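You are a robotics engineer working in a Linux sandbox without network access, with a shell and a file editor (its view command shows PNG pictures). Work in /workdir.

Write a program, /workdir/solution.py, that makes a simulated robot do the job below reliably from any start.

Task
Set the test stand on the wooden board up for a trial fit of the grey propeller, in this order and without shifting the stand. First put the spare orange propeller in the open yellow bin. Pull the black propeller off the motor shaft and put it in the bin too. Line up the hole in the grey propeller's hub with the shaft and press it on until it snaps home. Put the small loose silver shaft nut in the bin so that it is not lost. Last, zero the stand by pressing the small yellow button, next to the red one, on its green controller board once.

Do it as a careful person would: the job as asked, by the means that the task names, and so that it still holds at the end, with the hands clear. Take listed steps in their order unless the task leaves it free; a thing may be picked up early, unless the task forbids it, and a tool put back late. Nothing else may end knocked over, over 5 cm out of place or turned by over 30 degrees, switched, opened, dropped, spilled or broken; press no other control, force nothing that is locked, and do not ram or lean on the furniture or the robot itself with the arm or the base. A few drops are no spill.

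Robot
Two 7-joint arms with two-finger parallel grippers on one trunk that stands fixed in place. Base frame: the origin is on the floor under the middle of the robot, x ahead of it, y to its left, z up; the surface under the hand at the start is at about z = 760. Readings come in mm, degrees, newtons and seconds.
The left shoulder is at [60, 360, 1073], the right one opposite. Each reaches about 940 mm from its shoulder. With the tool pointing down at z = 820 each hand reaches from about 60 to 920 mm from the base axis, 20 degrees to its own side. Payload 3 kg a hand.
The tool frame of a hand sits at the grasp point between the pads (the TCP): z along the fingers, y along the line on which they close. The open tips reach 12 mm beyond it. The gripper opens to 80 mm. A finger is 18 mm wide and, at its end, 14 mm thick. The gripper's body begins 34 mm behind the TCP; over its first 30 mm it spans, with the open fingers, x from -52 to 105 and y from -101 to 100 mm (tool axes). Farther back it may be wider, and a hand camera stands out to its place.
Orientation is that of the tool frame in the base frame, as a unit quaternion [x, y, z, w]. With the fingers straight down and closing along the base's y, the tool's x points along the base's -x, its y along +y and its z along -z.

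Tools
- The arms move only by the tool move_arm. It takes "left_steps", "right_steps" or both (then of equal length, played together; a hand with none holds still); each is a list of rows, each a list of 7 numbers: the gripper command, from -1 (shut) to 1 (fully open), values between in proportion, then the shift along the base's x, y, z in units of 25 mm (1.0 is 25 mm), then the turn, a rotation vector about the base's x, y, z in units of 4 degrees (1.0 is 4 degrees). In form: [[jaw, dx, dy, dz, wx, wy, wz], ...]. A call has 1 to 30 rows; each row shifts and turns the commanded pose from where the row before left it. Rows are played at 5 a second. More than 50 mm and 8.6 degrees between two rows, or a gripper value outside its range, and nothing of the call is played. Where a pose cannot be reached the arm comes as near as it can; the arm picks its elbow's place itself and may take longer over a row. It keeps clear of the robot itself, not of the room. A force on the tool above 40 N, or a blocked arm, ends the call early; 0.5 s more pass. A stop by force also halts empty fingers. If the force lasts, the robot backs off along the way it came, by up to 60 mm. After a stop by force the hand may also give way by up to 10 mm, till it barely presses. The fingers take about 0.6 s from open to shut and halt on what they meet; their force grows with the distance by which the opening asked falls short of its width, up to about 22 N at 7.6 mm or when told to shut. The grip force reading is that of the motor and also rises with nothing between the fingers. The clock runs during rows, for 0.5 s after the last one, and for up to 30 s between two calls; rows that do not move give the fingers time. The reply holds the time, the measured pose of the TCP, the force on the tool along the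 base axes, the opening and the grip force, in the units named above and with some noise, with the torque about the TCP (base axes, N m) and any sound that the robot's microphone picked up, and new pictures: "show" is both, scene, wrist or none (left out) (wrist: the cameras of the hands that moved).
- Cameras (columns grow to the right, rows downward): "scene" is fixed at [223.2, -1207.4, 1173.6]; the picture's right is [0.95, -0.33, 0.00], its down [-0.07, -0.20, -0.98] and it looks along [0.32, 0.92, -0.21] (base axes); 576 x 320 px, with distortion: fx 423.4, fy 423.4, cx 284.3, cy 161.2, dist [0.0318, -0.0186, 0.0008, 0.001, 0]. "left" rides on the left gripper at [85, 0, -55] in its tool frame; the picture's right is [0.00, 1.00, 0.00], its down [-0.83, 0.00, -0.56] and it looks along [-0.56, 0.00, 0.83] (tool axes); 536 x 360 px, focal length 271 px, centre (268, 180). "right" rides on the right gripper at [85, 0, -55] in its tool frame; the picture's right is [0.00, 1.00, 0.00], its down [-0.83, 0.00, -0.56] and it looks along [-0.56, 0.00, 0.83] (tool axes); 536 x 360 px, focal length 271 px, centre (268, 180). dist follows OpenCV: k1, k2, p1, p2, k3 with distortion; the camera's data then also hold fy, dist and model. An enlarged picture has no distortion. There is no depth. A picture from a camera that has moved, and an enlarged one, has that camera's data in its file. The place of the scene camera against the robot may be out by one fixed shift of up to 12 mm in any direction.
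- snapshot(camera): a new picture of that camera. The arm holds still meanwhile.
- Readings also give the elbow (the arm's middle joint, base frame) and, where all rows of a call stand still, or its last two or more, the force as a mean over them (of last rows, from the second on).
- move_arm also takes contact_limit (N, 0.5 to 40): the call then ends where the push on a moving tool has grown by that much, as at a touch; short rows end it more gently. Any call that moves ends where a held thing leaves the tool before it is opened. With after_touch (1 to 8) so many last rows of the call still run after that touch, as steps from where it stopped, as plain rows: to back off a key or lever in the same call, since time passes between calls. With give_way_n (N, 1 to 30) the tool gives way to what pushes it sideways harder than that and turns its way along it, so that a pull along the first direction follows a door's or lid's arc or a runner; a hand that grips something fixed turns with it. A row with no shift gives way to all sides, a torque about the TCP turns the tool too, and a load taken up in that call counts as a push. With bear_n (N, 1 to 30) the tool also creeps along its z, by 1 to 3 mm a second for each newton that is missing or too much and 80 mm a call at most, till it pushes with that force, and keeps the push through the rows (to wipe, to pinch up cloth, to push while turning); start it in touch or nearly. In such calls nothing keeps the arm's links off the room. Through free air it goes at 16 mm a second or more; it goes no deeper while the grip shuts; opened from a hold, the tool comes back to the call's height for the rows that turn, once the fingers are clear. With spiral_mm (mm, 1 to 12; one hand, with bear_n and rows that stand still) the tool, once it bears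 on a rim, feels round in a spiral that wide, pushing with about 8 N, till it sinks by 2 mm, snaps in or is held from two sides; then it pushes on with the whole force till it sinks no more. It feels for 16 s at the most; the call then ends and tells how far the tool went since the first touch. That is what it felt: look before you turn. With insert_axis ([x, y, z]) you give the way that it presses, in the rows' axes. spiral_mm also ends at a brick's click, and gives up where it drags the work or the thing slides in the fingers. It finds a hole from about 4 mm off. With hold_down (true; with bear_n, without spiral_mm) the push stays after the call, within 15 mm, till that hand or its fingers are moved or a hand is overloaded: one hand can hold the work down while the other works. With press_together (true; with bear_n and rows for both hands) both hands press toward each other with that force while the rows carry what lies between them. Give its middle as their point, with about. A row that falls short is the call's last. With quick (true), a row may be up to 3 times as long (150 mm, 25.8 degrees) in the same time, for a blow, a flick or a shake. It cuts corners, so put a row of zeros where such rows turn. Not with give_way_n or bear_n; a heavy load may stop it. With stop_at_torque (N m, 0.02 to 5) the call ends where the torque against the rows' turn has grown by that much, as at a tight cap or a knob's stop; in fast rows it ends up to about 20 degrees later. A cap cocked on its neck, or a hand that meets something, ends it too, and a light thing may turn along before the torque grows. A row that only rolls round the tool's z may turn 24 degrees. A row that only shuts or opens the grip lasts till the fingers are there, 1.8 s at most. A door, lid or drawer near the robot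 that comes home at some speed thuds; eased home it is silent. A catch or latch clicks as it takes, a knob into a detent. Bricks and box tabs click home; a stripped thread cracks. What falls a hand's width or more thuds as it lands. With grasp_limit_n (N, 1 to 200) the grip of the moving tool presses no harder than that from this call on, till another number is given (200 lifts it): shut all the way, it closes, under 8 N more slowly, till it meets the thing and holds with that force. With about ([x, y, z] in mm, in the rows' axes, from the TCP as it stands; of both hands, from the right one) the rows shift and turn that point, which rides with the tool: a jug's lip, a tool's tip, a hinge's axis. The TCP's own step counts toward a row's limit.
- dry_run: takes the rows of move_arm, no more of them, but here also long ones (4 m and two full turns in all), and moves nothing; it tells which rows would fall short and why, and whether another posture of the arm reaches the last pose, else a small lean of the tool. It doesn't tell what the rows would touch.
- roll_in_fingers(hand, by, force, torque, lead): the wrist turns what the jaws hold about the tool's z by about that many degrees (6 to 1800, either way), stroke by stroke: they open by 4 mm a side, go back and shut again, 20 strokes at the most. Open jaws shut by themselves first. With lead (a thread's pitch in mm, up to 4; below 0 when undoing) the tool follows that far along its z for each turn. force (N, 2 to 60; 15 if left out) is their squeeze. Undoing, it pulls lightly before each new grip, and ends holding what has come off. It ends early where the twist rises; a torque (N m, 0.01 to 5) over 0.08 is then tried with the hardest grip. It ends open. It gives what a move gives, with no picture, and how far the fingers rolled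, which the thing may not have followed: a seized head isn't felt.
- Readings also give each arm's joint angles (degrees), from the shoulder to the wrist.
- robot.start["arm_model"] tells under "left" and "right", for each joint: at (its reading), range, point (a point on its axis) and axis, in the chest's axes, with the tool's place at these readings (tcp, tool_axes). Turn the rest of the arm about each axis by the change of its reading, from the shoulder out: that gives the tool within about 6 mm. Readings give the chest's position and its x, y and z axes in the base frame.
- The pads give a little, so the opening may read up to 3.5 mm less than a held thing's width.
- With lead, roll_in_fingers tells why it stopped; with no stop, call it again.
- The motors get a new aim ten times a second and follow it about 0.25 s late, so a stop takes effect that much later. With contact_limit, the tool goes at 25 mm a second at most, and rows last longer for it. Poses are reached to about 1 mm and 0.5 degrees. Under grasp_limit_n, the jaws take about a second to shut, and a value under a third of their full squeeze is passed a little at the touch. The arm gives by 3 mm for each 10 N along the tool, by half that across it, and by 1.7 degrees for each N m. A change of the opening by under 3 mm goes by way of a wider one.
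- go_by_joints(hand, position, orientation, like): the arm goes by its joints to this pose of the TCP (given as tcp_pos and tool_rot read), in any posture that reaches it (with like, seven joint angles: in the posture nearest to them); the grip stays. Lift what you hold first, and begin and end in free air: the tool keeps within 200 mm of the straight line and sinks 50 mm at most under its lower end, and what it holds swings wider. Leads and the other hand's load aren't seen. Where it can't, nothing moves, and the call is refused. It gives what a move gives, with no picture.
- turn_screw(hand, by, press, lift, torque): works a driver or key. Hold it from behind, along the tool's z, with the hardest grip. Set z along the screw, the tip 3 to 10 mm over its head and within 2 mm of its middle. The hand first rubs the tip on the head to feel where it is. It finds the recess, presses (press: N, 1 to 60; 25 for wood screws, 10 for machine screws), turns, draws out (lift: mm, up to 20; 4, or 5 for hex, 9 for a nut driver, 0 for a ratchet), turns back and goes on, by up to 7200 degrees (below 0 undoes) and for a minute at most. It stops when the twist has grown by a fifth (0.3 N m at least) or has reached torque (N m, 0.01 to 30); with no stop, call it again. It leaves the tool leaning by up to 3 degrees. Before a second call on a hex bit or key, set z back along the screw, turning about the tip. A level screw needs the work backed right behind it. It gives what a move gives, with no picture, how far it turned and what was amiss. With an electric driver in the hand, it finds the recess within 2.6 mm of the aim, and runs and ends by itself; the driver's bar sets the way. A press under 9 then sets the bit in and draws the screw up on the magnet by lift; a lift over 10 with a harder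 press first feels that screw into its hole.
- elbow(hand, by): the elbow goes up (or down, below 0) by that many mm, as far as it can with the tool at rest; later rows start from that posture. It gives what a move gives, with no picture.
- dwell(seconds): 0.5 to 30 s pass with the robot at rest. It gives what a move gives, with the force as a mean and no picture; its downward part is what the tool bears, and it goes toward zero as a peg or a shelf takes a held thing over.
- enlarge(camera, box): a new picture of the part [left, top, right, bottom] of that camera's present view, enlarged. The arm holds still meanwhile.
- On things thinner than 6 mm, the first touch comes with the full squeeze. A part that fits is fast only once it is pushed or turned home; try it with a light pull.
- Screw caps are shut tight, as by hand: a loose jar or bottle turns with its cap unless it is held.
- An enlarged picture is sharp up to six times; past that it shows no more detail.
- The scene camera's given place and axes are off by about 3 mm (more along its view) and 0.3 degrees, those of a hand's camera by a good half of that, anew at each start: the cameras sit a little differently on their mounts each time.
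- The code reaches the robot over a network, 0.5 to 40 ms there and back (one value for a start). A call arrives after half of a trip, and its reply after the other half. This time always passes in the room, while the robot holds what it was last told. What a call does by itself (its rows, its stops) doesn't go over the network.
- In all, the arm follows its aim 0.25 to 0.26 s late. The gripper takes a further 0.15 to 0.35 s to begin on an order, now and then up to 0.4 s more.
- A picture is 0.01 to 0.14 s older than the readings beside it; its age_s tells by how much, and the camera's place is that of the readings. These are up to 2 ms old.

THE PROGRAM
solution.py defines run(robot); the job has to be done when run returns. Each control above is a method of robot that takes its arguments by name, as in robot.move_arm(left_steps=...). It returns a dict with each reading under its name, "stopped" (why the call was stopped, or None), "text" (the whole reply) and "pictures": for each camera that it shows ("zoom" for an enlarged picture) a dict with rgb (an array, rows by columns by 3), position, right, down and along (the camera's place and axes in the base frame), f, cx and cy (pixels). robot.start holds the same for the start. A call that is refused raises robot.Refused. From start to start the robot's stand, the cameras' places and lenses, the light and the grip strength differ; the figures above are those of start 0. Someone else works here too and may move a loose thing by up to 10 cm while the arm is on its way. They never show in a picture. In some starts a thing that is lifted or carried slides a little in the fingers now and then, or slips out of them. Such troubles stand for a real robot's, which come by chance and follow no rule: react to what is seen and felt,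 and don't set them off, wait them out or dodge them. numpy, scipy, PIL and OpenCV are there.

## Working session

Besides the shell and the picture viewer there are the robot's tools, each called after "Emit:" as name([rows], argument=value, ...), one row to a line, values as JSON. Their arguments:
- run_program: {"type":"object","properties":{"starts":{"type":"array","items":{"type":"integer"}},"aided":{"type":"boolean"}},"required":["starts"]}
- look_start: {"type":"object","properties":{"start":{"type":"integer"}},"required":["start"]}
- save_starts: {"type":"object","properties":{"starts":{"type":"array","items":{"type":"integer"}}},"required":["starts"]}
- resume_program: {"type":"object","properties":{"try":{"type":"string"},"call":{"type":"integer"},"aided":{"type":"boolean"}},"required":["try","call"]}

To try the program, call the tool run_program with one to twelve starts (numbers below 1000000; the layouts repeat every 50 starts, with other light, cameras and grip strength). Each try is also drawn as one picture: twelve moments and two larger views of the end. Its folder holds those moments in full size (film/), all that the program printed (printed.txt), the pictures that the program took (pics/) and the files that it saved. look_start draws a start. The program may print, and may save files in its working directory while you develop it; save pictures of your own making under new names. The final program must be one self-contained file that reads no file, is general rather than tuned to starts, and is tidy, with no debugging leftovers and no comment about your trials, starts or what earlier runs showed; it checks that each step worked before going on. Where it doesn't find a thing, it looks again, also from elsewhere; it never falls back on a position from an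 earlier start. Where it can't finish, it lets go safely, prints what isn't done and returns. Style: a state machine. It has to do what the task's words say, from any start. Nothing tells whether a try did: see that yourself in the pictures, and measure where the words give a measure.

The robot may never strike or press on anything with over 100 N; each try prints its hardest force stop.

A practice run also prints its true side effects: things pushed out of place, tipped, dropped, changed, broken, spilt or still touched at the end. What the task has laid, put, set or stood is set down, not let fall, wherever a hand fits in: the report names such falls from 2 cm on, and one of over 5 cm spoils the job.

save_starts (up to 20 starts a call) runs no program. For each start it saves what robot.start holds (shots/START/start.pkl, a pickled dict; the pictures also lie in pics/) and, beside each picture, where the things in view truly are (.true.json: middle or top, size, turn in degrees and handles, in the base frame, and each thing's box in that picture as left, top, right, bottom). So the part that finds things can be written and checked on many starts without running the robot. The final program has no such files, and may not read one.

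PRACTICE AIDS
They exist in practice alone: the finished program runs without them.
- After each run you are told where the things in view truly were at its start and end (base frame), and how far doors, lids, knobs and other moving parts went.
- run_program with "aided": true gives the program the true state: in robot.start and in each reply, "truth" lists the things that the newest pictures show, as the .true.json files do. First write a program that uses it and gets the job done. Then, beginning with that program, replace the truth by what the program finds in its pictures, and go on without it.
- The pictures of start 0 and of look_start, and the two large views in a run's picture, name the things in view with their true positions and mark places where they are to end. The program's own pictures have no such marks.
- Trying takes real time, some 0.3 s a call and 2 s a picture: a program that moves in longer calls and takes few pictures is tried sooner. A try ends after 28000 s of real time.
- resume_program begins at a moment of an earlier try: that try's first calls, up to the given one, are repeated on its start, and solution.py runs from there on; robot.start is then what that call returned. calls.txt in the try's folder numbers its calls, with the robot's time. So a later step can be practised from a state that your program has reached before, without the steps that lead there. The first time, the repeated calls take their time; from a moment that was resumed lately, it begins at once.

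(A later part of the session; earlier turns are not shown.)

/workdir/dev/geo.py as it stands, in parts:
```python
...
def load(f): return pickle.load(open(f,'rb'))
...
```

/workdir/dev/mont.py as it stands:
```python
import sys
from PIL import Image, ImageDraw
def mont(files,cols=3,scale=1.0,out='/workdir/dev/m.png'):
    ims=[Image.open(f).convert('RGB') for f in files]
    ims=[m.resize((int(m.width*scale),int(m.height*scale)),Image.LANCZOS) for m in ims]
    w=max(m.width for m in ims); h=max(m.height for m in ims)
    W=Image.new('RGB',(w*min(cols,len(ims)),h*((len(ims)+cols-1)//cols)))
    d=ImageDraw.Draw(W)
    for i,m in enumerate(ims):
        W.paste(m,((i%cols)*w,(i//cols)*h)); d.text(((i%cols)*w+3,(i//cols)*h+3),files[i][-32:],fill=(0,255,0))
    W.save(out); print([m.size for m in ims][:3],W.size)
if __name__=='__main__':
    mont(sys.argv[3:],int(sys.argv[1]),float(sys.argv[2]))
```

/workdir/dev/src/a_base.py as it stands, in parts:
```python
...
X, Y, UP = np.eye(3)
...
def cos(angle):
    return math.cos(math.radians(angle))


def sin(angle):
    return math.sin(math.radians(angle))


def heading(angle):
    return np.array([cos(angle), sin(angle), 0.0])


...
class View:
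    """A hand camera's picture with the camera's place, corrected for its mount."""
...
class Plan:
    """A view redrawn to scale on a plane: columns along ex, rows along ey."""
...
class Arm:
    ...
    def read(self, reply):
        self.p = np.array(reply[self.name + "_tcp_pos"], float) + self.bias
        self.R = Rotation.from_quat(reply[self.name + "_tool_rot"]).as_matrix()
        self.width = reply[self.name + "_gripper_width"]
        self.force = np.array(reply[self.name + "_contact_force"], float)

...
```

View /workdir/dev/m.png

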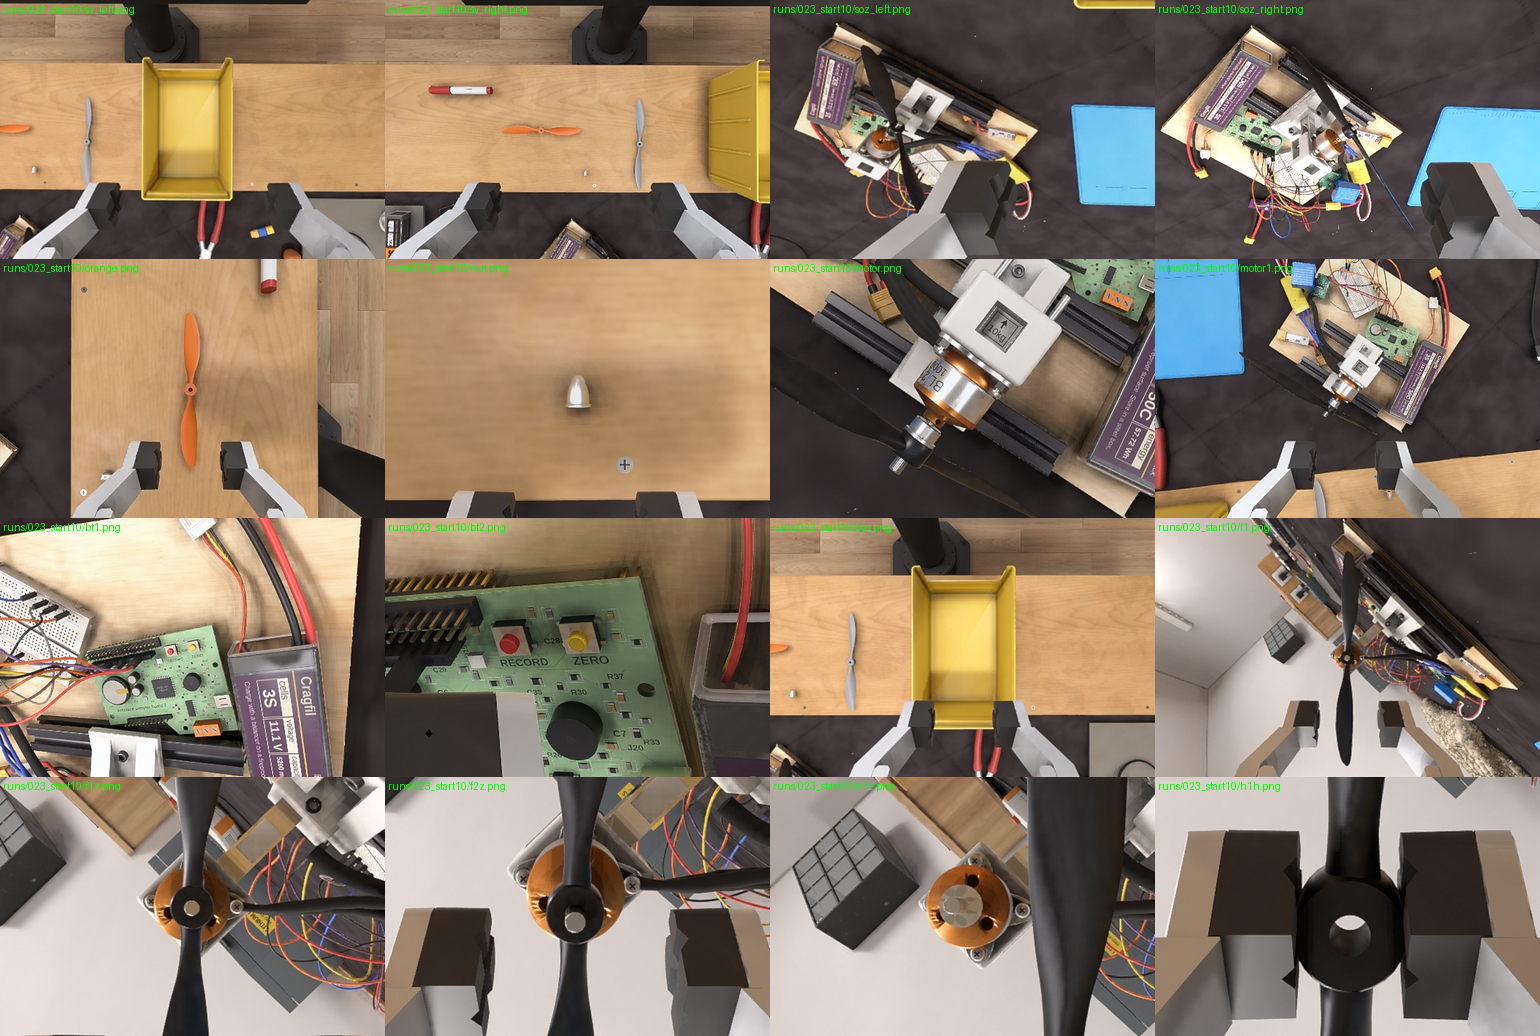

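Emit:
run_program(starts=[11,13,14,15,16,19,24,32,40,42], aided=true)

```text
start 11: the program ran to its end; ended at 74 s after 58 calls; force stops 0; side effects: none; picture: runs/024_start11/film.png
truly, at the start (base frame, mm): orange propeller middle [550.0, -220.0, 765.0], turned -90.0 degrees; parts bin middle [550.0, 230.0, 822.0], turned -90.0 degrees; motor bell middle [827.0, -63.0, 874.0], turned to 0.0 degrees (shut 0.0, open 360.0); black propeller middle [811.0, -47.0, 874.0], turned -134.0 degrees; spinner nut middle [643.0, -120.0, 765.0], turned -90.0 degrees; marker pen middle [460.0, -400.0, 769.0], turned -90.0 degrees; pliers middle [785.0, 267.0, 768.0], turned -8.0 degrees; grey propeller middle [580.0, 0.0, 765.0], turned 0.0 degrees
truly, at the end (base frame, mm): orange propeller middle [550.0, -220.0, 765.0], turned -90.0 degrees; parts bin middle [550.0, 230.0, 822.0], turned -90.0 degrees; motor bell middle [828.0, -63.0, 874.0], turned to 27.4 degrees (shut 0.0, open 360.0); black propeller middle [811.0, -47.0, 874.0], turned -134.0 degrees; spinner nut middle [643.0, -120.0, 765.0], turned -90.0 degrees; motor wire middle [930.0, -22.0, 795.0]; motor wire middle [930.0, -18.0, 792.0]; motor wire middle [934.0, -26.0, 796.0]; taped harness middle [932.0, -39.0, 794.0]; sleeved power module middle [925.0, 12.0, 773.0], turned 161.0 degrees; thrust stand middle [917.0, -115.0, 825.0], turned -90.0 degrees; big battery middle [830.0, -179.0, 781.0], turned 148.0 degrees; jumper wire middle [961.0, -102.0, 824.0]; controller board middle [905.0, -147.0, 784.0], turned -29.0 degrees; grey propeller middle [580.0, 0.0, 765.0], turned 0.0 degrees; jumper wire middle [968.0, -99.0, 819.0]
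truly, parts that move: motor bell turns from 0 (shut) to 360 (open) degrees: 0 at the start, -0.1 to 27.7 on the way, 27.4 at the end; zero button slides from 0 (shut) to 1 (open) mm: -0 at the start, -0 to -0 on the way, -0 at the end; record button slides from 0 (shut) to 1 (open) mm: -0 at the start, -0 to -0 on the way, -0 at the end

start 13: the program ran to its end; ended at 86 s after 60 calls; force stops 0; side effects: prop was dropped, not set down; black propeller was let fall 9 cm into its place; picture: runs/024_start13/film.png
truly, at the start (base frame, mm): orange propeller middle [450.0, -220.0, 765.0], turned -90.0 degrees; parts bin middle [450.0, 230.0, 822.0], turned -90.0 degrees; motor bell middle [727.0, -63.0, 874.0], turned to 0.0 degrees (shut 0.0, open 360.0); black propeller middle [711.0, -47.0, 874.0], turned -134.0 degrees; spinner nut middle [543.0, -120.0, 765.0], turned -90.0 degrees; pliers middle [685.0, 267.0, 768.0], turned -8.0 degrees; grey propeller middle [480.0, 0.0, 765.0], turned 0.0 degrees; big battery middle [730.0, -180.0, 781.0], turned 148.0 degrees; 4 mm hex key middle [630.0, -415.0, 762.0], turned -70.0 degrees
truly, at the end (base frame, mm): orange propeller middle [450.0, -220.0, 765.0], turned -90.0 degrees; parts bin middle [450.0, 230.0, 822.0], turned -90.0 degrees; motor bell middle [727.0, -63.0, 874.0], turned to -55.9 degrees (shut 0.0, open 360.0); black propeller middle [737.0, -23.0, 765.0], turned -85.0 degrees; spinner nut middle [543.0, -120.0, 765.0], turned -90.0 degrees; module plug middle [782.0, -31.0, 773.0], turned 107.0 degrees; motor wire middle [830.0, -22.0, 795.0]; motor wire middle [830.0, -18.0, 792.0]; motor wire middle [833.0, -26.0, 796.0]; taped harness middle [831.0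, -39.0, 794.0]; sleeved power module middle [824.0, 12.0, 773.0], turned 161.0 degrees; thrust stand middle [817.0, -115.0, 825.0], turned -90.0 degrees; big battery middle [730.0, -180.0, 781.0], turned 148.0 degrees; grey propeller middle [480.0, 0.0, 765.0], turned 0.0 degrees; controller board middle [805.0, -147.0, 784.0], turned -29.0 degrees; jumper wire middle [860.0, -102.0, 824.0]
truly, parts that move: motor bell turns from 0 (shut) to 360 (open) degrees: 0 at the start, -55.9 to 0 on the way, -55.9 at the end; zero button slides from 0 (shut) to 1 (open) mm: -0 at the start, -0 to -0 on the way, -0 at the end; record button slides from 0 (shut) to 1 (open) mm: -0 at the start, -0 to -0 on the way, -0 at the end

start 14: the program ran to its end; ended at 72 s after 58 calls; force stops 0; side effects: none; picture: runs/024_start14/film.png
truly, at the start (base frame, mm): orange propeller middle [500.0, -270.0, 765.0], turned -90.0 degrees; parts bin middle [500.0, 180.0, 822.0], turned -90.0 degrees; motor bell middle [777.0, -113.0, 874.0], turned to 0.0 degrees (shut 0.0, open 360.0); black propeller middle [761.0, -97.0, 874.0], turned -134.0 degrees; spinner nut middle [593.0, -170.0, 765.0], turned -90.0 degrees; pliers middle [735.0, 217.0, 768.0], turned -8.0 degrees; marker pen middle [410.0, -450.0, 769.0], turned -90.0 degrees; grey propeller middle [530.0, -50.0, 765.0], turned 0.0 degrees; plug adapter middle [731.0, 346.0, 764.0], turned -75.0 degrees
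truly, at the end (base frame, mm): orange propeller middle [500.0, -270.0, 765.0], turned -90.0 degrees; parts bin middle [500.0, 180.0, 822.0], turned -90.0 degrees; motor bell middle [777.0, -113.0, 874.0], turned to 35.9 degrees (shut 0.0, open 360.0); black propeller middle [753.0, -90.0, 874.0], turned -134.0 degrees; spinner nut middle [616.0, -232.0, 765.0], turned -58.0 degrees; motor wire middle [879.0, -72.0, 796.0]; motor wire middle [879.0, -69.0, 792.0]; motor wire middle [883.0, -76.0, 796.0]; taped harness middle [881.0, -89.0, 794.0]; sleeved power module middle [874.0, -38.0, 773.0], turned 161.0 degrees; thrust stand middle [867.0, -165.0, 825.0], turned -90.0 degrees; big battery middle [780.0, -230.0, 781.0], turned 148.0 degrees; grey propeller middle [530.0, -50.0, 765.0], turned 0.0 degrees; jumper wire middle [910.0, -152.0, 824.0]; controller board middle [854.0, -197.0, 784.0], turned -29.0 degrees; jumper wire middle [917.0, -149.0, 819.0]
truly, parts that move: motor bell turns from 0 (shut) to 360 (open) degrees: 0 at the start, -0.5 to 37.5 on the way, 35.9 at the end; zero button slides from 0 (shut) to 1 (open) mm: -0 at the start, -0 to -0 on the way, -0 at the end; record button slides from 0 (shut) to 1 (open) mm: -0 at the start, -0 to -0 on the way, -0 at the end

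start 15: the program ran to its end; ended at 83 s after 59 calls; force stops 0; side effects: none; picture: runs/024_start15/film.png
truly, at the start (base frame, mm): orange propeller middle [500.0, -220.0, 765.0], turned -90.0 degrees; parts bin middle [500.0, 230.0, 822.0], turned -90.0 degrees; motor bell middle [777.0, -63.0, 874.0], turned to 0.0 degrees (shut 0.0, open 360.0); black propeller middle [761.0, -47.0, 874.0], turned -134.0 degrees; spinner nut middle [593.0, -120.0, 765.0], turned -90.0 degrees; marker pen middle [410.0, -400.0, 769.0], turned -90.0 degrees; 4 mm hex key middle [680.0, -415.0, 762.0], turned -70.0 degrees; pliers middle [735.0, 267.0, 768.0], turned -8.0 degrees; big battery middle [780.0, -180.0, 781.0], turned 148.0 degrees; small battery middle [735.0, -530.0, 778.0], turned 178.0 degrees; logger's USB plug middle [807.0, -399.0, 764.0], turned 96.0 degrees
truly, at the end (base frame, mm): orange propeller middle [500.0, -220.0, 765.0], turned -90.0 degrees; parts bin middle [500.0, 230.0, 822.0], turned -90.0 degrees; motor bell middle [778.0, -63.0, 874.0], turned to -45.9 degrees (shut 0.0, open 360.0); black propeller middle [761.0, -47.0, 874.0], turned -134.0 degrees; spinner nut middle [593.0, -120.0, 765.0], turned -90.0 degrees; motor wire middle [880.0, -22.0, 795.0]; motor wire middle [880.0, -18.0, 792.0]; motor wire middle [883.0, -26.0, 796.0]; taped harness middle [881.0, -39.0, 794.0]; thrust stand middle [867.0, -115.0, 825.0], turned -90.0 degrees; sleeved power module middle [875.0, 12.0, 773.0], turned 161.0 degrees; big battery middle [780.0, -180.0, 781.0], turned 148.0 degrees; jumper wire middle [911.0, -102.0, 824.0]; controller board middle [855.0, -147.0, 784.0], turned -29.0 degrees; jumper wire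 middle [918.0, -99.0, 819.0]; jumper wire middle [924.0, -98.0, 830.0]
truly, parts that move: motor bell turns from 0 (shut) to 360 (open) degrees: 0 at the start, -45.9 to 0 on the way, -45.9 at the end; zero button slides from 0 (shut) to 1 (open) mm: -0 at the start, -0 to -0 on the way, -0 at the end; record button slides from 0 (shut) to 1 (open) mm: -0 at the start, -0 to -0 on the way, -0 at the end

start 16: the program ran to its end; ended at 75 s after 58 calls; force stops 0; side effects: none; picture: runs/024_start16/film.png
truly, at the start (base frame, mm): orange propeller middle [550.0, -270.0, 765.0], turned -90.0 degrees; parts bin middle [550.0, 180.0, 822.0], turned -90.0 degrees; motor bell middle [827.0, -113.0, 874.0], turned to 0.0 degrees (shut 0.0, open 360.0); black propeller middle [811.0, -97.0, 874.0], turned -134.0 degrees; spinner nut middle [643.0, -170.0, 765.0], turned -90.0 degrees; marker pen middle [460.0, -450.0, 769.0], turned -90.0 degrees; 4 mm hex key middle [730.0, -465.0, 762.0], turned -70.0 degrees; small battery middle [785.0, -580.0, 778.0], turned 178.0 degrees; big battery middle [830.0, -230.0, 781.0], turned 148.0 degrees; logger's USB plug middle [857.0, -449.0, 764.0], turned 96.0 degrees
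truly, at the end (base frame, mm): orange propeller middle [550.0, -270.0, 765.0], turned -90.0 degrees; parts bin middle [550.0, 180.0, 822.0], turned -90.0 degrees; motor bell middle [827.0, -113.0, 874.0], turned to -5.4 degrees (shut 0.0, open 360.0); black propeller middle [810.0, -97.0, 874.0], turned -134.0 degrees; spinner nut middle [643.0, -170.0, 765.0], turned -90.0 degrees; motor wire middle [930.0, -72.0, 795.0]; motor wire middle [929.0, -68.0, 792.0]; taped harness middle [931.0, -89.0, 794.0]; motor wire middle [933.0, -76.0, 796.0]; thrust stand middle [917.0, -165.0, 825.0], turned -90.0 degrees; sleeved power module middle [924.0, -38.0, 773.0], turned 161.0 degrees; big battery middle [830.0, -230.0, 781.0], turned 148.0 degrees; jumper wire middle [960.0, -152.0, 824.0]; controller board middle [905.0, -197.0, 784.0], turned -29.0 degrees; jumper wire middle [967.0, -149.0, 819.0]; jumper wire middle [973.0, -148.0, 831.0]
truly, parts that move: motor bell turns from 0 (shut) to 360 (open) degrees: 0 at the start, -5.6 to 0 on the way, -5.4 at the end; zero button slides from 0 (shut) to 1 (open) mm: -0 at the start, -0 to -0 on the way, -0 at the end; record button slides from 0 (shut) to 1 (open) mm: -0 at the start, -0 to -0 on the way, -0 at the end

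start 19: the program ran to its end; ended at 72 s after 58 calls; force stops 0; side effects: none; picture: runs/024_start19/film.png
truly, at the start (base frame, mm): orange propeller middle [550.0, -220.0, 765.0], turned -90.0 degrees; parts bin middle [550.0, 230.0, 822.0], turned -90.0 degrees; motor bell middle [827.0, -63.0, 874.0], turned to 0.0 degrees (shut 0.0, open 360.0); black propeller middle [811.0, -47.0, 874.0], turned -134.0 degrees; spinner nut middle [643.0, -120.0, 765.0], turned -90.0 degrees; grey propeller middle [580.0, 0.0, 765.0], turned 0.0 degrees; pliers middle [785.0, 267.0, 768.0], turned -8.0 degrees
truly, at the end (base frame, mm): orange propeller middle [550.0, -220.0, 765.0], turned -90.0 degrees; parts bin middle [550.0, 230.0, 822.0], turned -90.0 degrees; motor bell middle [827.0, -63.0, 874.0], turned to -9.0 degrees (shut 0.0, open 360.0); black propeller middle [804.0, -41.0, 874.0], turned -135.0 degrees; spinner nut middle [643.0, -120.0, 765.0], turned -90.0 degrees; motor wire middle [929.0, -22.0, 796.0]; motor wire middle [929.0, -19.0, 792.0]; motor wire middle [932.0, -26.0, 796.0]; taped harness middle [931.0, -39.0, 794.0]; sleeved power module middle [924.0, 12.0, 773.0], turned 161.0 degrees; thrust stand middle [917.0, -116.0, 825.0], turned -90.0 degrees; big battery middle [830.0, -180.0, 781.0], turned 148.0 degrees; grey propeller middle [580.0, 0.0, 765.0], turned 0.0 degrees; jumper wire middle [960.0, -102.0, 824.0]; controller board middle [904.0, -147.0, 784.0], turned -29.0 degrees; jumper wire middle [967.0, -99.0, 819.0]
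truly, parts that move: motor bell turns from 0 (shut) to 360 (open) degrees: 0 at the start, -9 to 0 on the way, -9 at the end; zero button slides from 0 (shut) to 1 (open) mm: -0 at the start, -0 to -0 on the way, -0 at the end; record button slides from 0 (shut) to 1 (open) mm: -0 at the start, -0 to -0 on the way, -0 at the end

start 24: the program ran to its end; ended at 75 s after 59 calls; force stops 0; side effects: none; picture: runs/024_start24/film.png
truly, at the start (base frame, mm): orange propeller middle [500.0, -270.0, 765.0], turned -90.0 degrees; parts bin middle [500.0, 180.0, 822.0], turned -90.0 degrees; motor bell middle [777.0, -113.0, 874.0], turned to 0.0 degrees (shut 0.0, open 360.0); black propeller middle [761.0, -97.0, 874.0], turned -134.0 degrees; spinner nut middle [593.0, -170.0, 765.0], turned -90.0 degrees; marker pen middle [410.0, -450.0, 769.0], turned -90.0 degrees; pliers middle [735.0, 217.0, 768.0], turned -8.0 degrees; 4 mm hex key middle [680.0, -465.0, 762.0], turned -70.0 degrees; plug adapter middle [731.0, 347.0, 764.0], turned -75.0 degrees; grey propeller middle [530.0, -50.0, 765.0], turned 0.0 degrees; small screw middle [733.0, -491.0, 762.0], turned -70.0 degrees; big battery middle [780.0, -230.0, 781.0], turned 148.0 degrees
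truly, at the end (base frame, mm): orange propeller middle [500.0, -270.0, 765.0], turned -90.0 degrees; parts bin middle [500.0, 180.0, 822.0], turned -90.0 degrees; motor bell middle [777.0, -113.0, 874.0], turned to -1.2 degrees (shut 0.0, open 360.0); black propeller middle [760.0, -97.0, 874.0], turned -134.0 degrees; spinner nut middle [593.0, -170.0, 765.0], turned -90.0 degrees; motor wire middle [879.0, -72.0, 796.0]; motor wire middle [879.0, -68.0, 792.0]; motor wire middle [882.0, -75.0, 796.0]; taped harness middle [881.0, -89.0, 794.0]; sleeved power module middle [874.0, -38.0, 773.0], turned 161.0 degrees; thrust stand middle [867.0, -165.0, 825.0], turned -90.0 degrees; big battery middle [780.0, -230.0, 781.0], turned 148.0 degrees; jumper wire middle [910.0, -152.0, 824.0]; controller board middle [855.0, -197.0, 784.0], turned -29.0 degrees; jumper wire middle [917.0, -149.0, 819.0]; jumper wire middle [923.0, -147.0, 830.0]
truly, parts that move: motor bell turns from 0 (shut) to 360 (open) degrees: 0 at the start, -1.2 to 0 on the way, -1.2 at the end; zero button slides from 0 (shut) to 1 (open) mm: -0 at the start, -0 to -0 on the way, -0 at the end; record button slides from 0 (shut) to 1 (open) mm: -0 at the start, -0 to -0 on the way, -0 at the end

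start 32: the program ran to its end; ended at 72 s after 59 calls; force stops 0; side effects: none; picture: runs/024_start32/film.png
truly, at the start (base frame, mm): orange propeller middle [400.0, -220.0, 765.0], turned -90.0 degrees; parts bin middle [400.0, 230.0, 822.0], turned -90.0 degrees; motor bell middle [677.0, -63.0, 874.0], turned to 0.0 degrees (shut 0.0, open 360.0); black propeller middle [661.0, -47.0, 874.0], turned -134.0 degrees; spinner nut middle [493.0, -120.0, 765.0], turned -90.0 degrees; big battery middle [680.0, -180.0, 781.0], turned 148.0 degrees; 4 mm hex key middle [580.0, -415.0, 762.0], turned -70.0 degrees; jumper wire middle [819.0, -140.0, 832.0]; controller board middle [755.0, -147.0, 784.0], turned -29.0 degrees; jumper wire middle [811.0, -102.0, 824.0]; thrust stand middle [767.0, -116.0, 825.0], turned -90.0 degrees; jumper wire middle [824.0, -98.0, 830.0]; jumper wire middle [834.0, -120.0, 831.0]; pliers middle [635.0, 267.0, 768.0], turned -8.0 degrees
truly, at the end (base frame, mm): orange propeller middle [400.0, -220.0, 765.0], turned -90.0 degrees; parts bin middle [400.0, 230.0, 822.0], turned -90.0 degrees; motor bell middle [677.0, -63.0, 874.0], turned to 27.4 degrees (shut 0.0, open 360.0); black propeller middle [654.0, -41.0, 874.0], turned -135.0 degrees; spinner nut middle [493.0, -120.0, 765.0], turned -90.0 degrees; motor wire middle [780.0, -22.0, 795.0]; motor wire middle [780.0, -18.0, 792.0]; motor wire middle [783.0, -26.0, 796.0]; taped harness middle [781.0, -40.0, 794.0]; sleeved power module middle [774.0, 12.0, 773.0], turned 161.0 degrees; thrust stand middle [767.0, -115.0, 825.0], turned -90.0 degrees; big battery middle [680.0, -180.0, 781.0], turned 148.0 degrees; grey propeller middle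 [430.0, 0.0, 765.0], turned 0.0 degrees; jumper wire middle [810.0, -102.0, 825.0]; controller board middle [755.0, -147.0, 784.0], turned -29.0 degrees; jumper wire middle [817.0, -99.0, 819.0]
truly, parts that move: motor bell turns from 0 (shut) to 360 (open) degrees: 0 at the start, -0.1 to 27.4 on the way, 27.4 at the end; zero button slides from 0 (shut) to 1 (open) mm: -0 at the start, -0 to -0 on the way, -0 at the end; record button slides from 0 (shut) to 1 (open) mm: -0 at the start, -0 to -0 on the way, -0 at the end

start 40: the program ran to its end; ended at 71 s after 58 calls; force stops 0; side effects: none; picture: runs/024_start40/film.png
truly, at the start (base frame, mm): orange propeller middle [550.0, -220.0, 765.0], turned -90.0 degrees; parts bin middle [550.0, 230.0, 822.0], turned -90.0 degrees; motor bell middle [827.0, -63.0, 874.0], turned to 0.0 degrees (shut 0.0, open 360.0); black propeller middle [811.0, -47.0, 874.0], turned -134.0 degrees; spinner nut middle [643.0, -120.0, 765.0], turned -90.0 degrees; 4 mm hex key middle [730.0, -415.0, 762.0], turned -70.0 degrees; grey propeller middle [580.0, 0.0, 765.0], turned 0.0 degrees; marker pen middle [460.0, -400.0, 769.0], turned -90.0 degrees; pliers middle [785.0, 267.0, 768.0], turned -8.0 degrees; big battery middle [830.0, -180.0, 781.0], turned 148.0 degrees; logger's USB plug middle [857.0, -399.0, 764.0], turned 96.0 degrees; small battery middle [785.0, -530.0, 778.0], turned 178.0 degrees; balance wire middle [918.0, -217.0, 780.0]; balance wire middle [918.0, -218.0, 778.0]
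truly, at the end (base frame, mm): orange propeller middle [550.0, -220.0, 765.0], turned -90.0 degrees; parts bin middle [550.0, 230.0, 822.0], turned -90.0 degrees; motor bell middle [827.0, -63.0, 874.0], turned to -10.0 degrees (shut 0.0, open 360.0); black propeller middle [804.0, -41.0, 874.0], turned -135.0 degrees; spinner nut middle [643.0, -120.0, 765.0], turned -90.0 degrees; module plug middle [883.0, -31.0, 773.0], turned 106.0 degrees; module lead middle [905.0, -23.0, 773.0]; module lead middle [907.0, -21.0, 774.0]; motor wire middle [930.0, -22.0, 796.0]; motor wire middle [930.0, -18.0, 792.0]; motor wire middle [933.0, -26.0, 796.0]; taped harness middle [931.0, -40.0, 794.0]; sleeved power module middle [924.0, 12.0, 773.0], turned 161.0 degrees; thrust stand middle [917.0, -116.0, 825.0], turned -90.0 degrees; big battery middle [830.0, -180.0, 781.0], turned 148.0 degrees; jumper wire middle [961.0, -102.0, 824.0]
truly, parts that move: motor bell turns from 0 (shut) to 360 (open) degrees: 0 at the start, -10.1 to 0 on the way, -10 at the end; zero button slides from 0 (shut) to 1 (open) mm: -0 at the start, -0 to -0 on the way, -0 at the end; record button slides from 0 (shut) to 1 (open) mm: -0 at the start, -0 to -0 on the way, -0 at the end

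start 42: the program ran to its end; ended at 85 s after 60 calls; force stops 0; side effects: prop is still touched; picture: runs/024_start42/film.png
truly, at the start (base frame, mm): orange propeller middle [400.0, -220.0, 765.0], turned -90.0 degrees; parts bin middle [400.0, 230.0, 822.0], turned -90.0 degrees; motor bell middle [677.0, -63.0, 874.0], turned to 0.0 degrees (shut 0.0, open 360.0); black propeller middle [661.0, -47.0, 874.0], turned -134.0 degrees; spinner nut middle [493.0, -120.0, 765.0], turned -90.0 degrees; pliers middle [635.0, 267.0, 768.0], turned -8.0 degrees; motor wire middle [780.0, -22.0, 796.0]; motor wire middle [780.0, -18.0, 792.0]; sleeved power module middle [774.0, 12.0, 773.0], turned 161.0 degrees; motor wire middle [783.0, -26.0, 796.0]; plug adapter middle [631.0, 396.0, 764.0], turned -75.0 degrees; module plug middle [733.0, -31.0, 773.0], turned 106.0 degrees; module lead middle [757.0, -21.0, 774.0]; module lead middle [755.0, -23.0, 773.0]; taped harness middle [781.0, -40.0, 794.0]; silicone soldering mat middle [844.0, 260.0, 761.0], turned -93.0 degrees
truly, at the end (base frame, mm): orange propeller middle [400.0, -220.0, 765.0], turned -90.0 degrees; parts bin middle [400.0, 230.0, 822.0], turned -90.0 degrees; motor bell middle [677.0, -63.0, 874.0], turned to -25.0 degrees (shut 0.0, open 360.0); black propeller middle [621.0, -23.0, 834.0], turned -155.0 degrees; spinner nut middle [493.0, -120.0, 765.0], turned -90.0 degrees; motor wire middle [779.0, -22.0, 796.0]; motor wire middle [779.0, -18.0, 792.0]; motor wire middle [783.0, -26.0, 796.0]; sleeved power module middle [774.0, 12.0, 773.0], turned 161.0 degrees; taped harness middle [781.0, -39.0, 794.0]; thrust stand middle [767.0, -116.0, 825.0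], turned -90.0 degrees; big battery middle [680.0, -180.0, 781.0], turned 148.0 degrees; grey propeller middle [430.0, 0.0, 765.0], turned 0.0 degrees; jumper wire middle [810.0, -102.0, 824.0]; controller board middle [755.0, -147.0, 784.0], turned -29.0 degrees; jumper wire middle [817.0, -99.0, 819.0]
truly, parts that move: motor bell turns from 0 (shut) to 360 (open) degrees: 0 at the start, -25 to 0 on the way, -25 at the end; zero button slides from 0 (shut) to 1 (open) mm: -0 at the start, -0 to -0 on the way, -0 at the end; record button slides from 0 (shut) to 1 (open) mm: -0 at the start, -0 to -0 on the way, -0 at the end
```

```bash
cd /workdir; for d in runs/024*; do echo $d $(grep -E '>>|reach' $d/log.txt | grep -v 'True $' | sed -e 's/stopped in row . (left hand)://' -e 's/the commanded pose.*one//' -e 's/it sank and bears again, or is held from two sides;/sank/' | cut -c1-130 | tr -s ' ' | tr '\n' ' '); done; python3 dev/mont.py 4 0.72 runs/024*/motor.png
```

```text
runs/024_start11 >> mount [ 0.1 0.7 -0.6] [-0. 1.9 -1. ] k 3 20 right 7 [ 682.1 -121.1 1012.5] F [-0.2 0.2 -0.3] w 32.3 J [ 15 63 9 27 4 123 22] out of reach >> deep 0 w 13.1 [ 0.4 0. -0.7] >> pull heard: pop 13.1 >> in hand [-7.3 -0.7 10.2] bell [ 827. -113. 874.] >> insert 4 0 heard: snap sank depth 0.2565280324615071 >> [811. -97. 874.] bell [ 828. -113. 874.]
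runs/024_start13 >> mount [ 0.4 -1.7 -0.3] [-1.4 -0.3 1.7] k 6 >> deep 0 w 13.1 [-2.8 -1.7 1.8] >> pull heard: pop 13.1 >> in hand [-7. 1.6 9.9] bell [ 827. -113. 874.] >> insert 8 0 depth 15.403387787403208 >> [837. -73. 765.] bell [ 827. -113. 874.]
runs/024_start14 >> mount [ 0.7 -0.6 1.2] [-3.8 -1.1 3.5] k 6 >> deep 0 w 13.2 [-2.9 -1. 3.4] >> pull heard: pop 13.1 >> in hand [-6.3 0.7 9.8] bell [ 827. -113. 874.] >> insert 8 0 sank depth 9.367980060139537 >> [803. -90. 874.] bell [ 827. -113. 874.]
runs/024_start15 >> mount [ 0. -0.3 -1.2] [-0.3 -0.3 -1.1] k 5 >> deep 5 w 13.2 [-2.8 -0.8 1.2] >> pull heard: pop 13.2 >> in hand [-3.6 0.2 6.7] bell [ 827. -113. 874.] >> insert 4 0 heard: snap sank depth 0.5855587490923416 >> [811. -97. 874.] bell [ 828. -113. 874.]
runs/024_start16 >> mount [-3.2 0.3 1.6] [-0.3 -0.8 -1.1] k 5 >> deep 5 w 13.4 [-2.2 -0.7 2.1] >> pull heard: pop 13.4 >> in hand [-4.9 -0.2 6.3] bell [ 827. -113. 874.] >> insert 4 0 heard: snap sank depth 0.3175679728605131 >> [810. -97. 874.] bell [ 827. -113. 874.]
runs/024_start19 >> mount [-0.4 1.3 -0.1] [-0.3 -1.1 0.2] k 7 20 right 7 [ 680.7 -120.7 1013.2] F [-0.6 -0.6 0.4] w 32.4 J [ 14 59 10 34 4 120 22] out of reach >> deep 2.5 w 13.2 [-2.8 -0.6 2.4] >> pull heard: pop 13.2 >> in hand [-5.7 0.5 7.6] bell [ 827. -113. 874.] >> insert 8 0 sank depth 8.53186117406485 >> [804. -91. 874.] bell [ 827. -113. 874.]
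runs/024_start24 >> mount [ 0.9 -1.4 0. ] [ 0.8 -1.6 0.3] k 1 >> deep 2.5 w 13.4 [-1.7 -0.4 2.3] >> pull heard: pop 13.4 >> in hand [-5. -0.1 7.1] bell [ 827. -113. 874.] >> insert 0 3.0 heard: snap sank depth -0.23057742047625884 >> [810. -97. 874.] bell [ 827. -113. 874.]
runs/024_start32 >> mount [-1.6 -0.4 1.6] [-0.3 -0.5 0.4] k 6 >> deep 0 w 13.3 [0. 0. 0.1] >> pull heard: pop 13.3 >> in hand [-6.8 -0.8 9.3] bell [ 827. -113. 874.] >> insert 8 0 sank depth 8.492431584793367 >> [804. -91. 874.] bell [ 827. -113. 874.]
runs/024_start40 >> mount [ 0.3 1.2 -1.3] [ 0.1 0.8 -1.2] k 8 20 right 7 [ 683. -121.8 1011.7] F [-0.2 0.3 -0.1] w 32.0 J [ 14 63 10 26 3 123 22] out of reach >> deep 5 w 13.5 [-0.9 -0.5 0.7] >> pull heard: pop 13.5 >> in hand [-3.5 -0.2 5.7] bell [ 827. -113. 874.] >> insert 8 0 sank depth 8.42284435067558 >> [804. -91. 874.] bell [ 827. -113. 874.]
runs/024_start42 >> mount [2. 2.2 1. ] [0.2 1.3 3.6] k 0 >> deep 0 w 13.2 [-2.6 -0.7 1.7] >> pull heard: pop 13.2 >> in hand [-6.9 0.7 9.7] bell [ 827. -113. 874.] >> insert 0 3.0 depth 15.468040552017973 >> [771. -73. 834.] bell [ 827. -113. 874.]
[(385, 259), (385, 259), (385, 259)] (1540, 777)
```

View /workdir/dev/m.png

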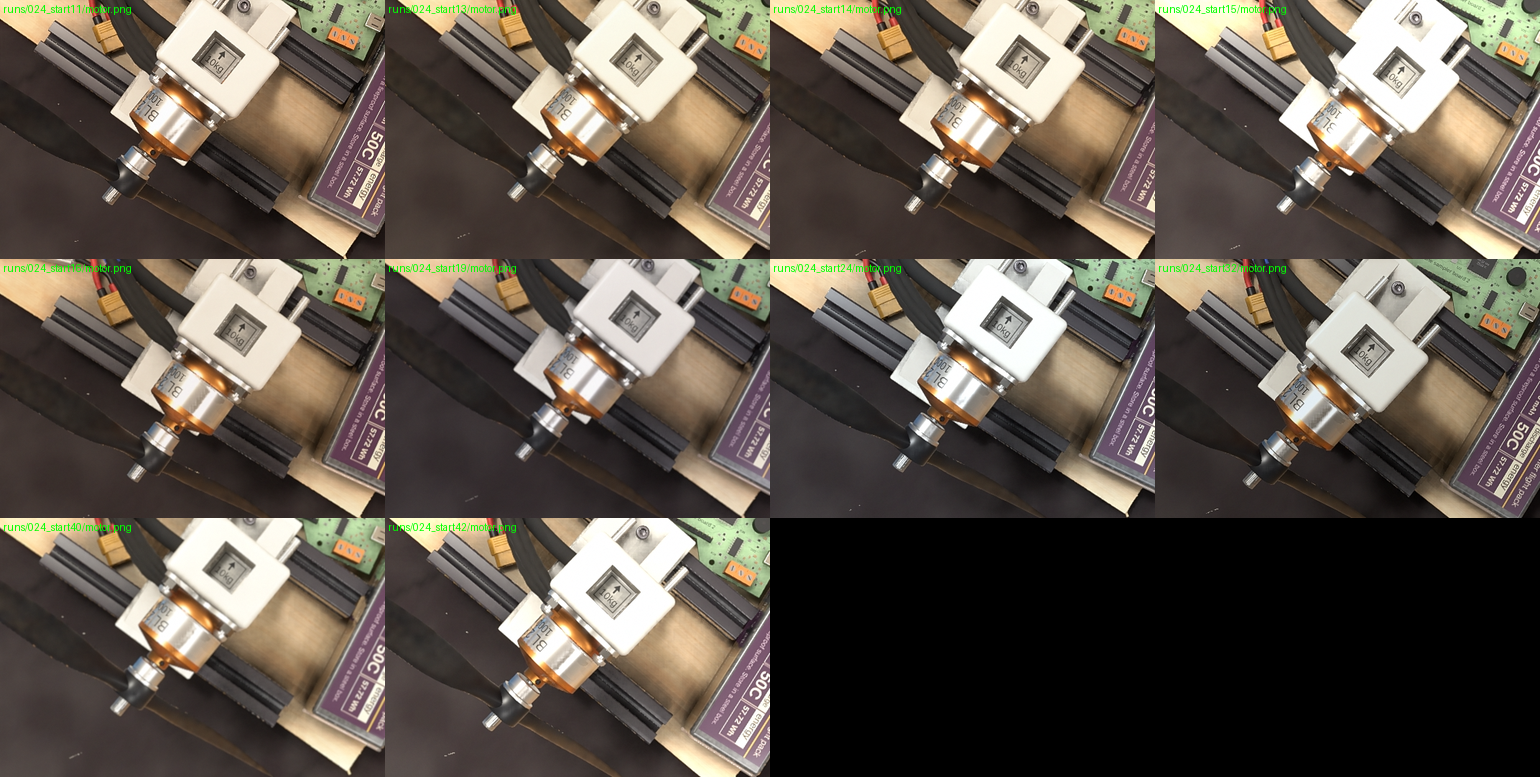

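```bash
cd /workdir; cat > dev/ds.py <<'E'
import glob,pickle,json,sys
src=''.join(open('/workdir/dev/src/'+f).read() for f in ('a_base.py','b_see.py') if glob.glob('/workdir/dev/src/'+f))
exec(src)
np.set_printoptions(precision=2,suppress=True,linewidth=200)
RUNS=sorted(glob.glob('/workdir/runs/02[34]_start*'))
def lv(d,n):
    v=View.__new__(View); v.__dict__.update(pickle.load(open(f'{d}/{n}.pkl','rb'))); return v
def off(d): return pickle.load(open(d+'/off.pkl','rb'))
def old(f):
    return View(pickle.load(open(f,'rb')),0)
def pic(f):
    p=json.load(open(f[:-4]+'.json')); p['rgb']=cv2.imread(f)[:,:,::-1]; return View(p,0)
def save(ims,cols=4,scale=1):
    ims=[cv2.resize(np.clip(m,0,255).astype(np.uint8),None,fx=scale,fy=scale,interpolation=cv2.INTER_AREA if scale<1 else cv2.INTER_CUBIC) for m in ims]
    ims=[m if m.ndim==3 else np.dstack([m]*3) for m in ims]
    h=max(m.shape[0] for m in ims); w=max(m.shape[1] for m in ims)
    W=np.zeros((h*((len(ims)+cols-1)//cols),w*min(cols,len(ims)),3),np.uint8)
    for i,m in enumerate(ims): W[i//cols*h:i//cols*h+m.shape[0],i%cols*w:i%cols*w+m.shape[1]]=m
    cv2.imwrite('/workdir/dev/m.png',W[:,:,::-1])
C0=np.array([811.3,-97.3,874.]); A0=heading(136); B0=heading(46)*cos(44)+UP*sin(44)
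E
cat > dev/t5.py <<'E'
exec(open('/workdir/dev/ds.py').read())
ims=[Plan(lv(d,'motor'),C0+off(d)-30*A0,55,.125,A0,np.cross(A0,UP)).rgb for d in RUNS]
m=np.mean(ims,0)[190:690].copy()
for s in range(-80,30,10):
    x=int((s+30+55)*8); cv2.line(m,(x,0),(x,12),(0,255,0)); cv2.putText(m,str(s),(x-10,28),0,.45,(0,255,0))
for t in range(-30,31,10):
    y=250+t*8; cv2.line(m,(0,y),(12,y),(0,255,0))
cv2.line(m,(0,250),(880,250),(0,255,255))
f=[Plan(lv(d,'f1z'),C0+off(d)+12.4*A0,31,.125,np.cross(B0,A0),B0).rgb for d in RUNS]
g=np.mean(f,0); cv2.drawMarker(g,(248,248),(0,255,0))
W=np.hstack([m[:497],g]); save([W],1)
E
python3 dev/t5.py
```

```text
(no output)
```

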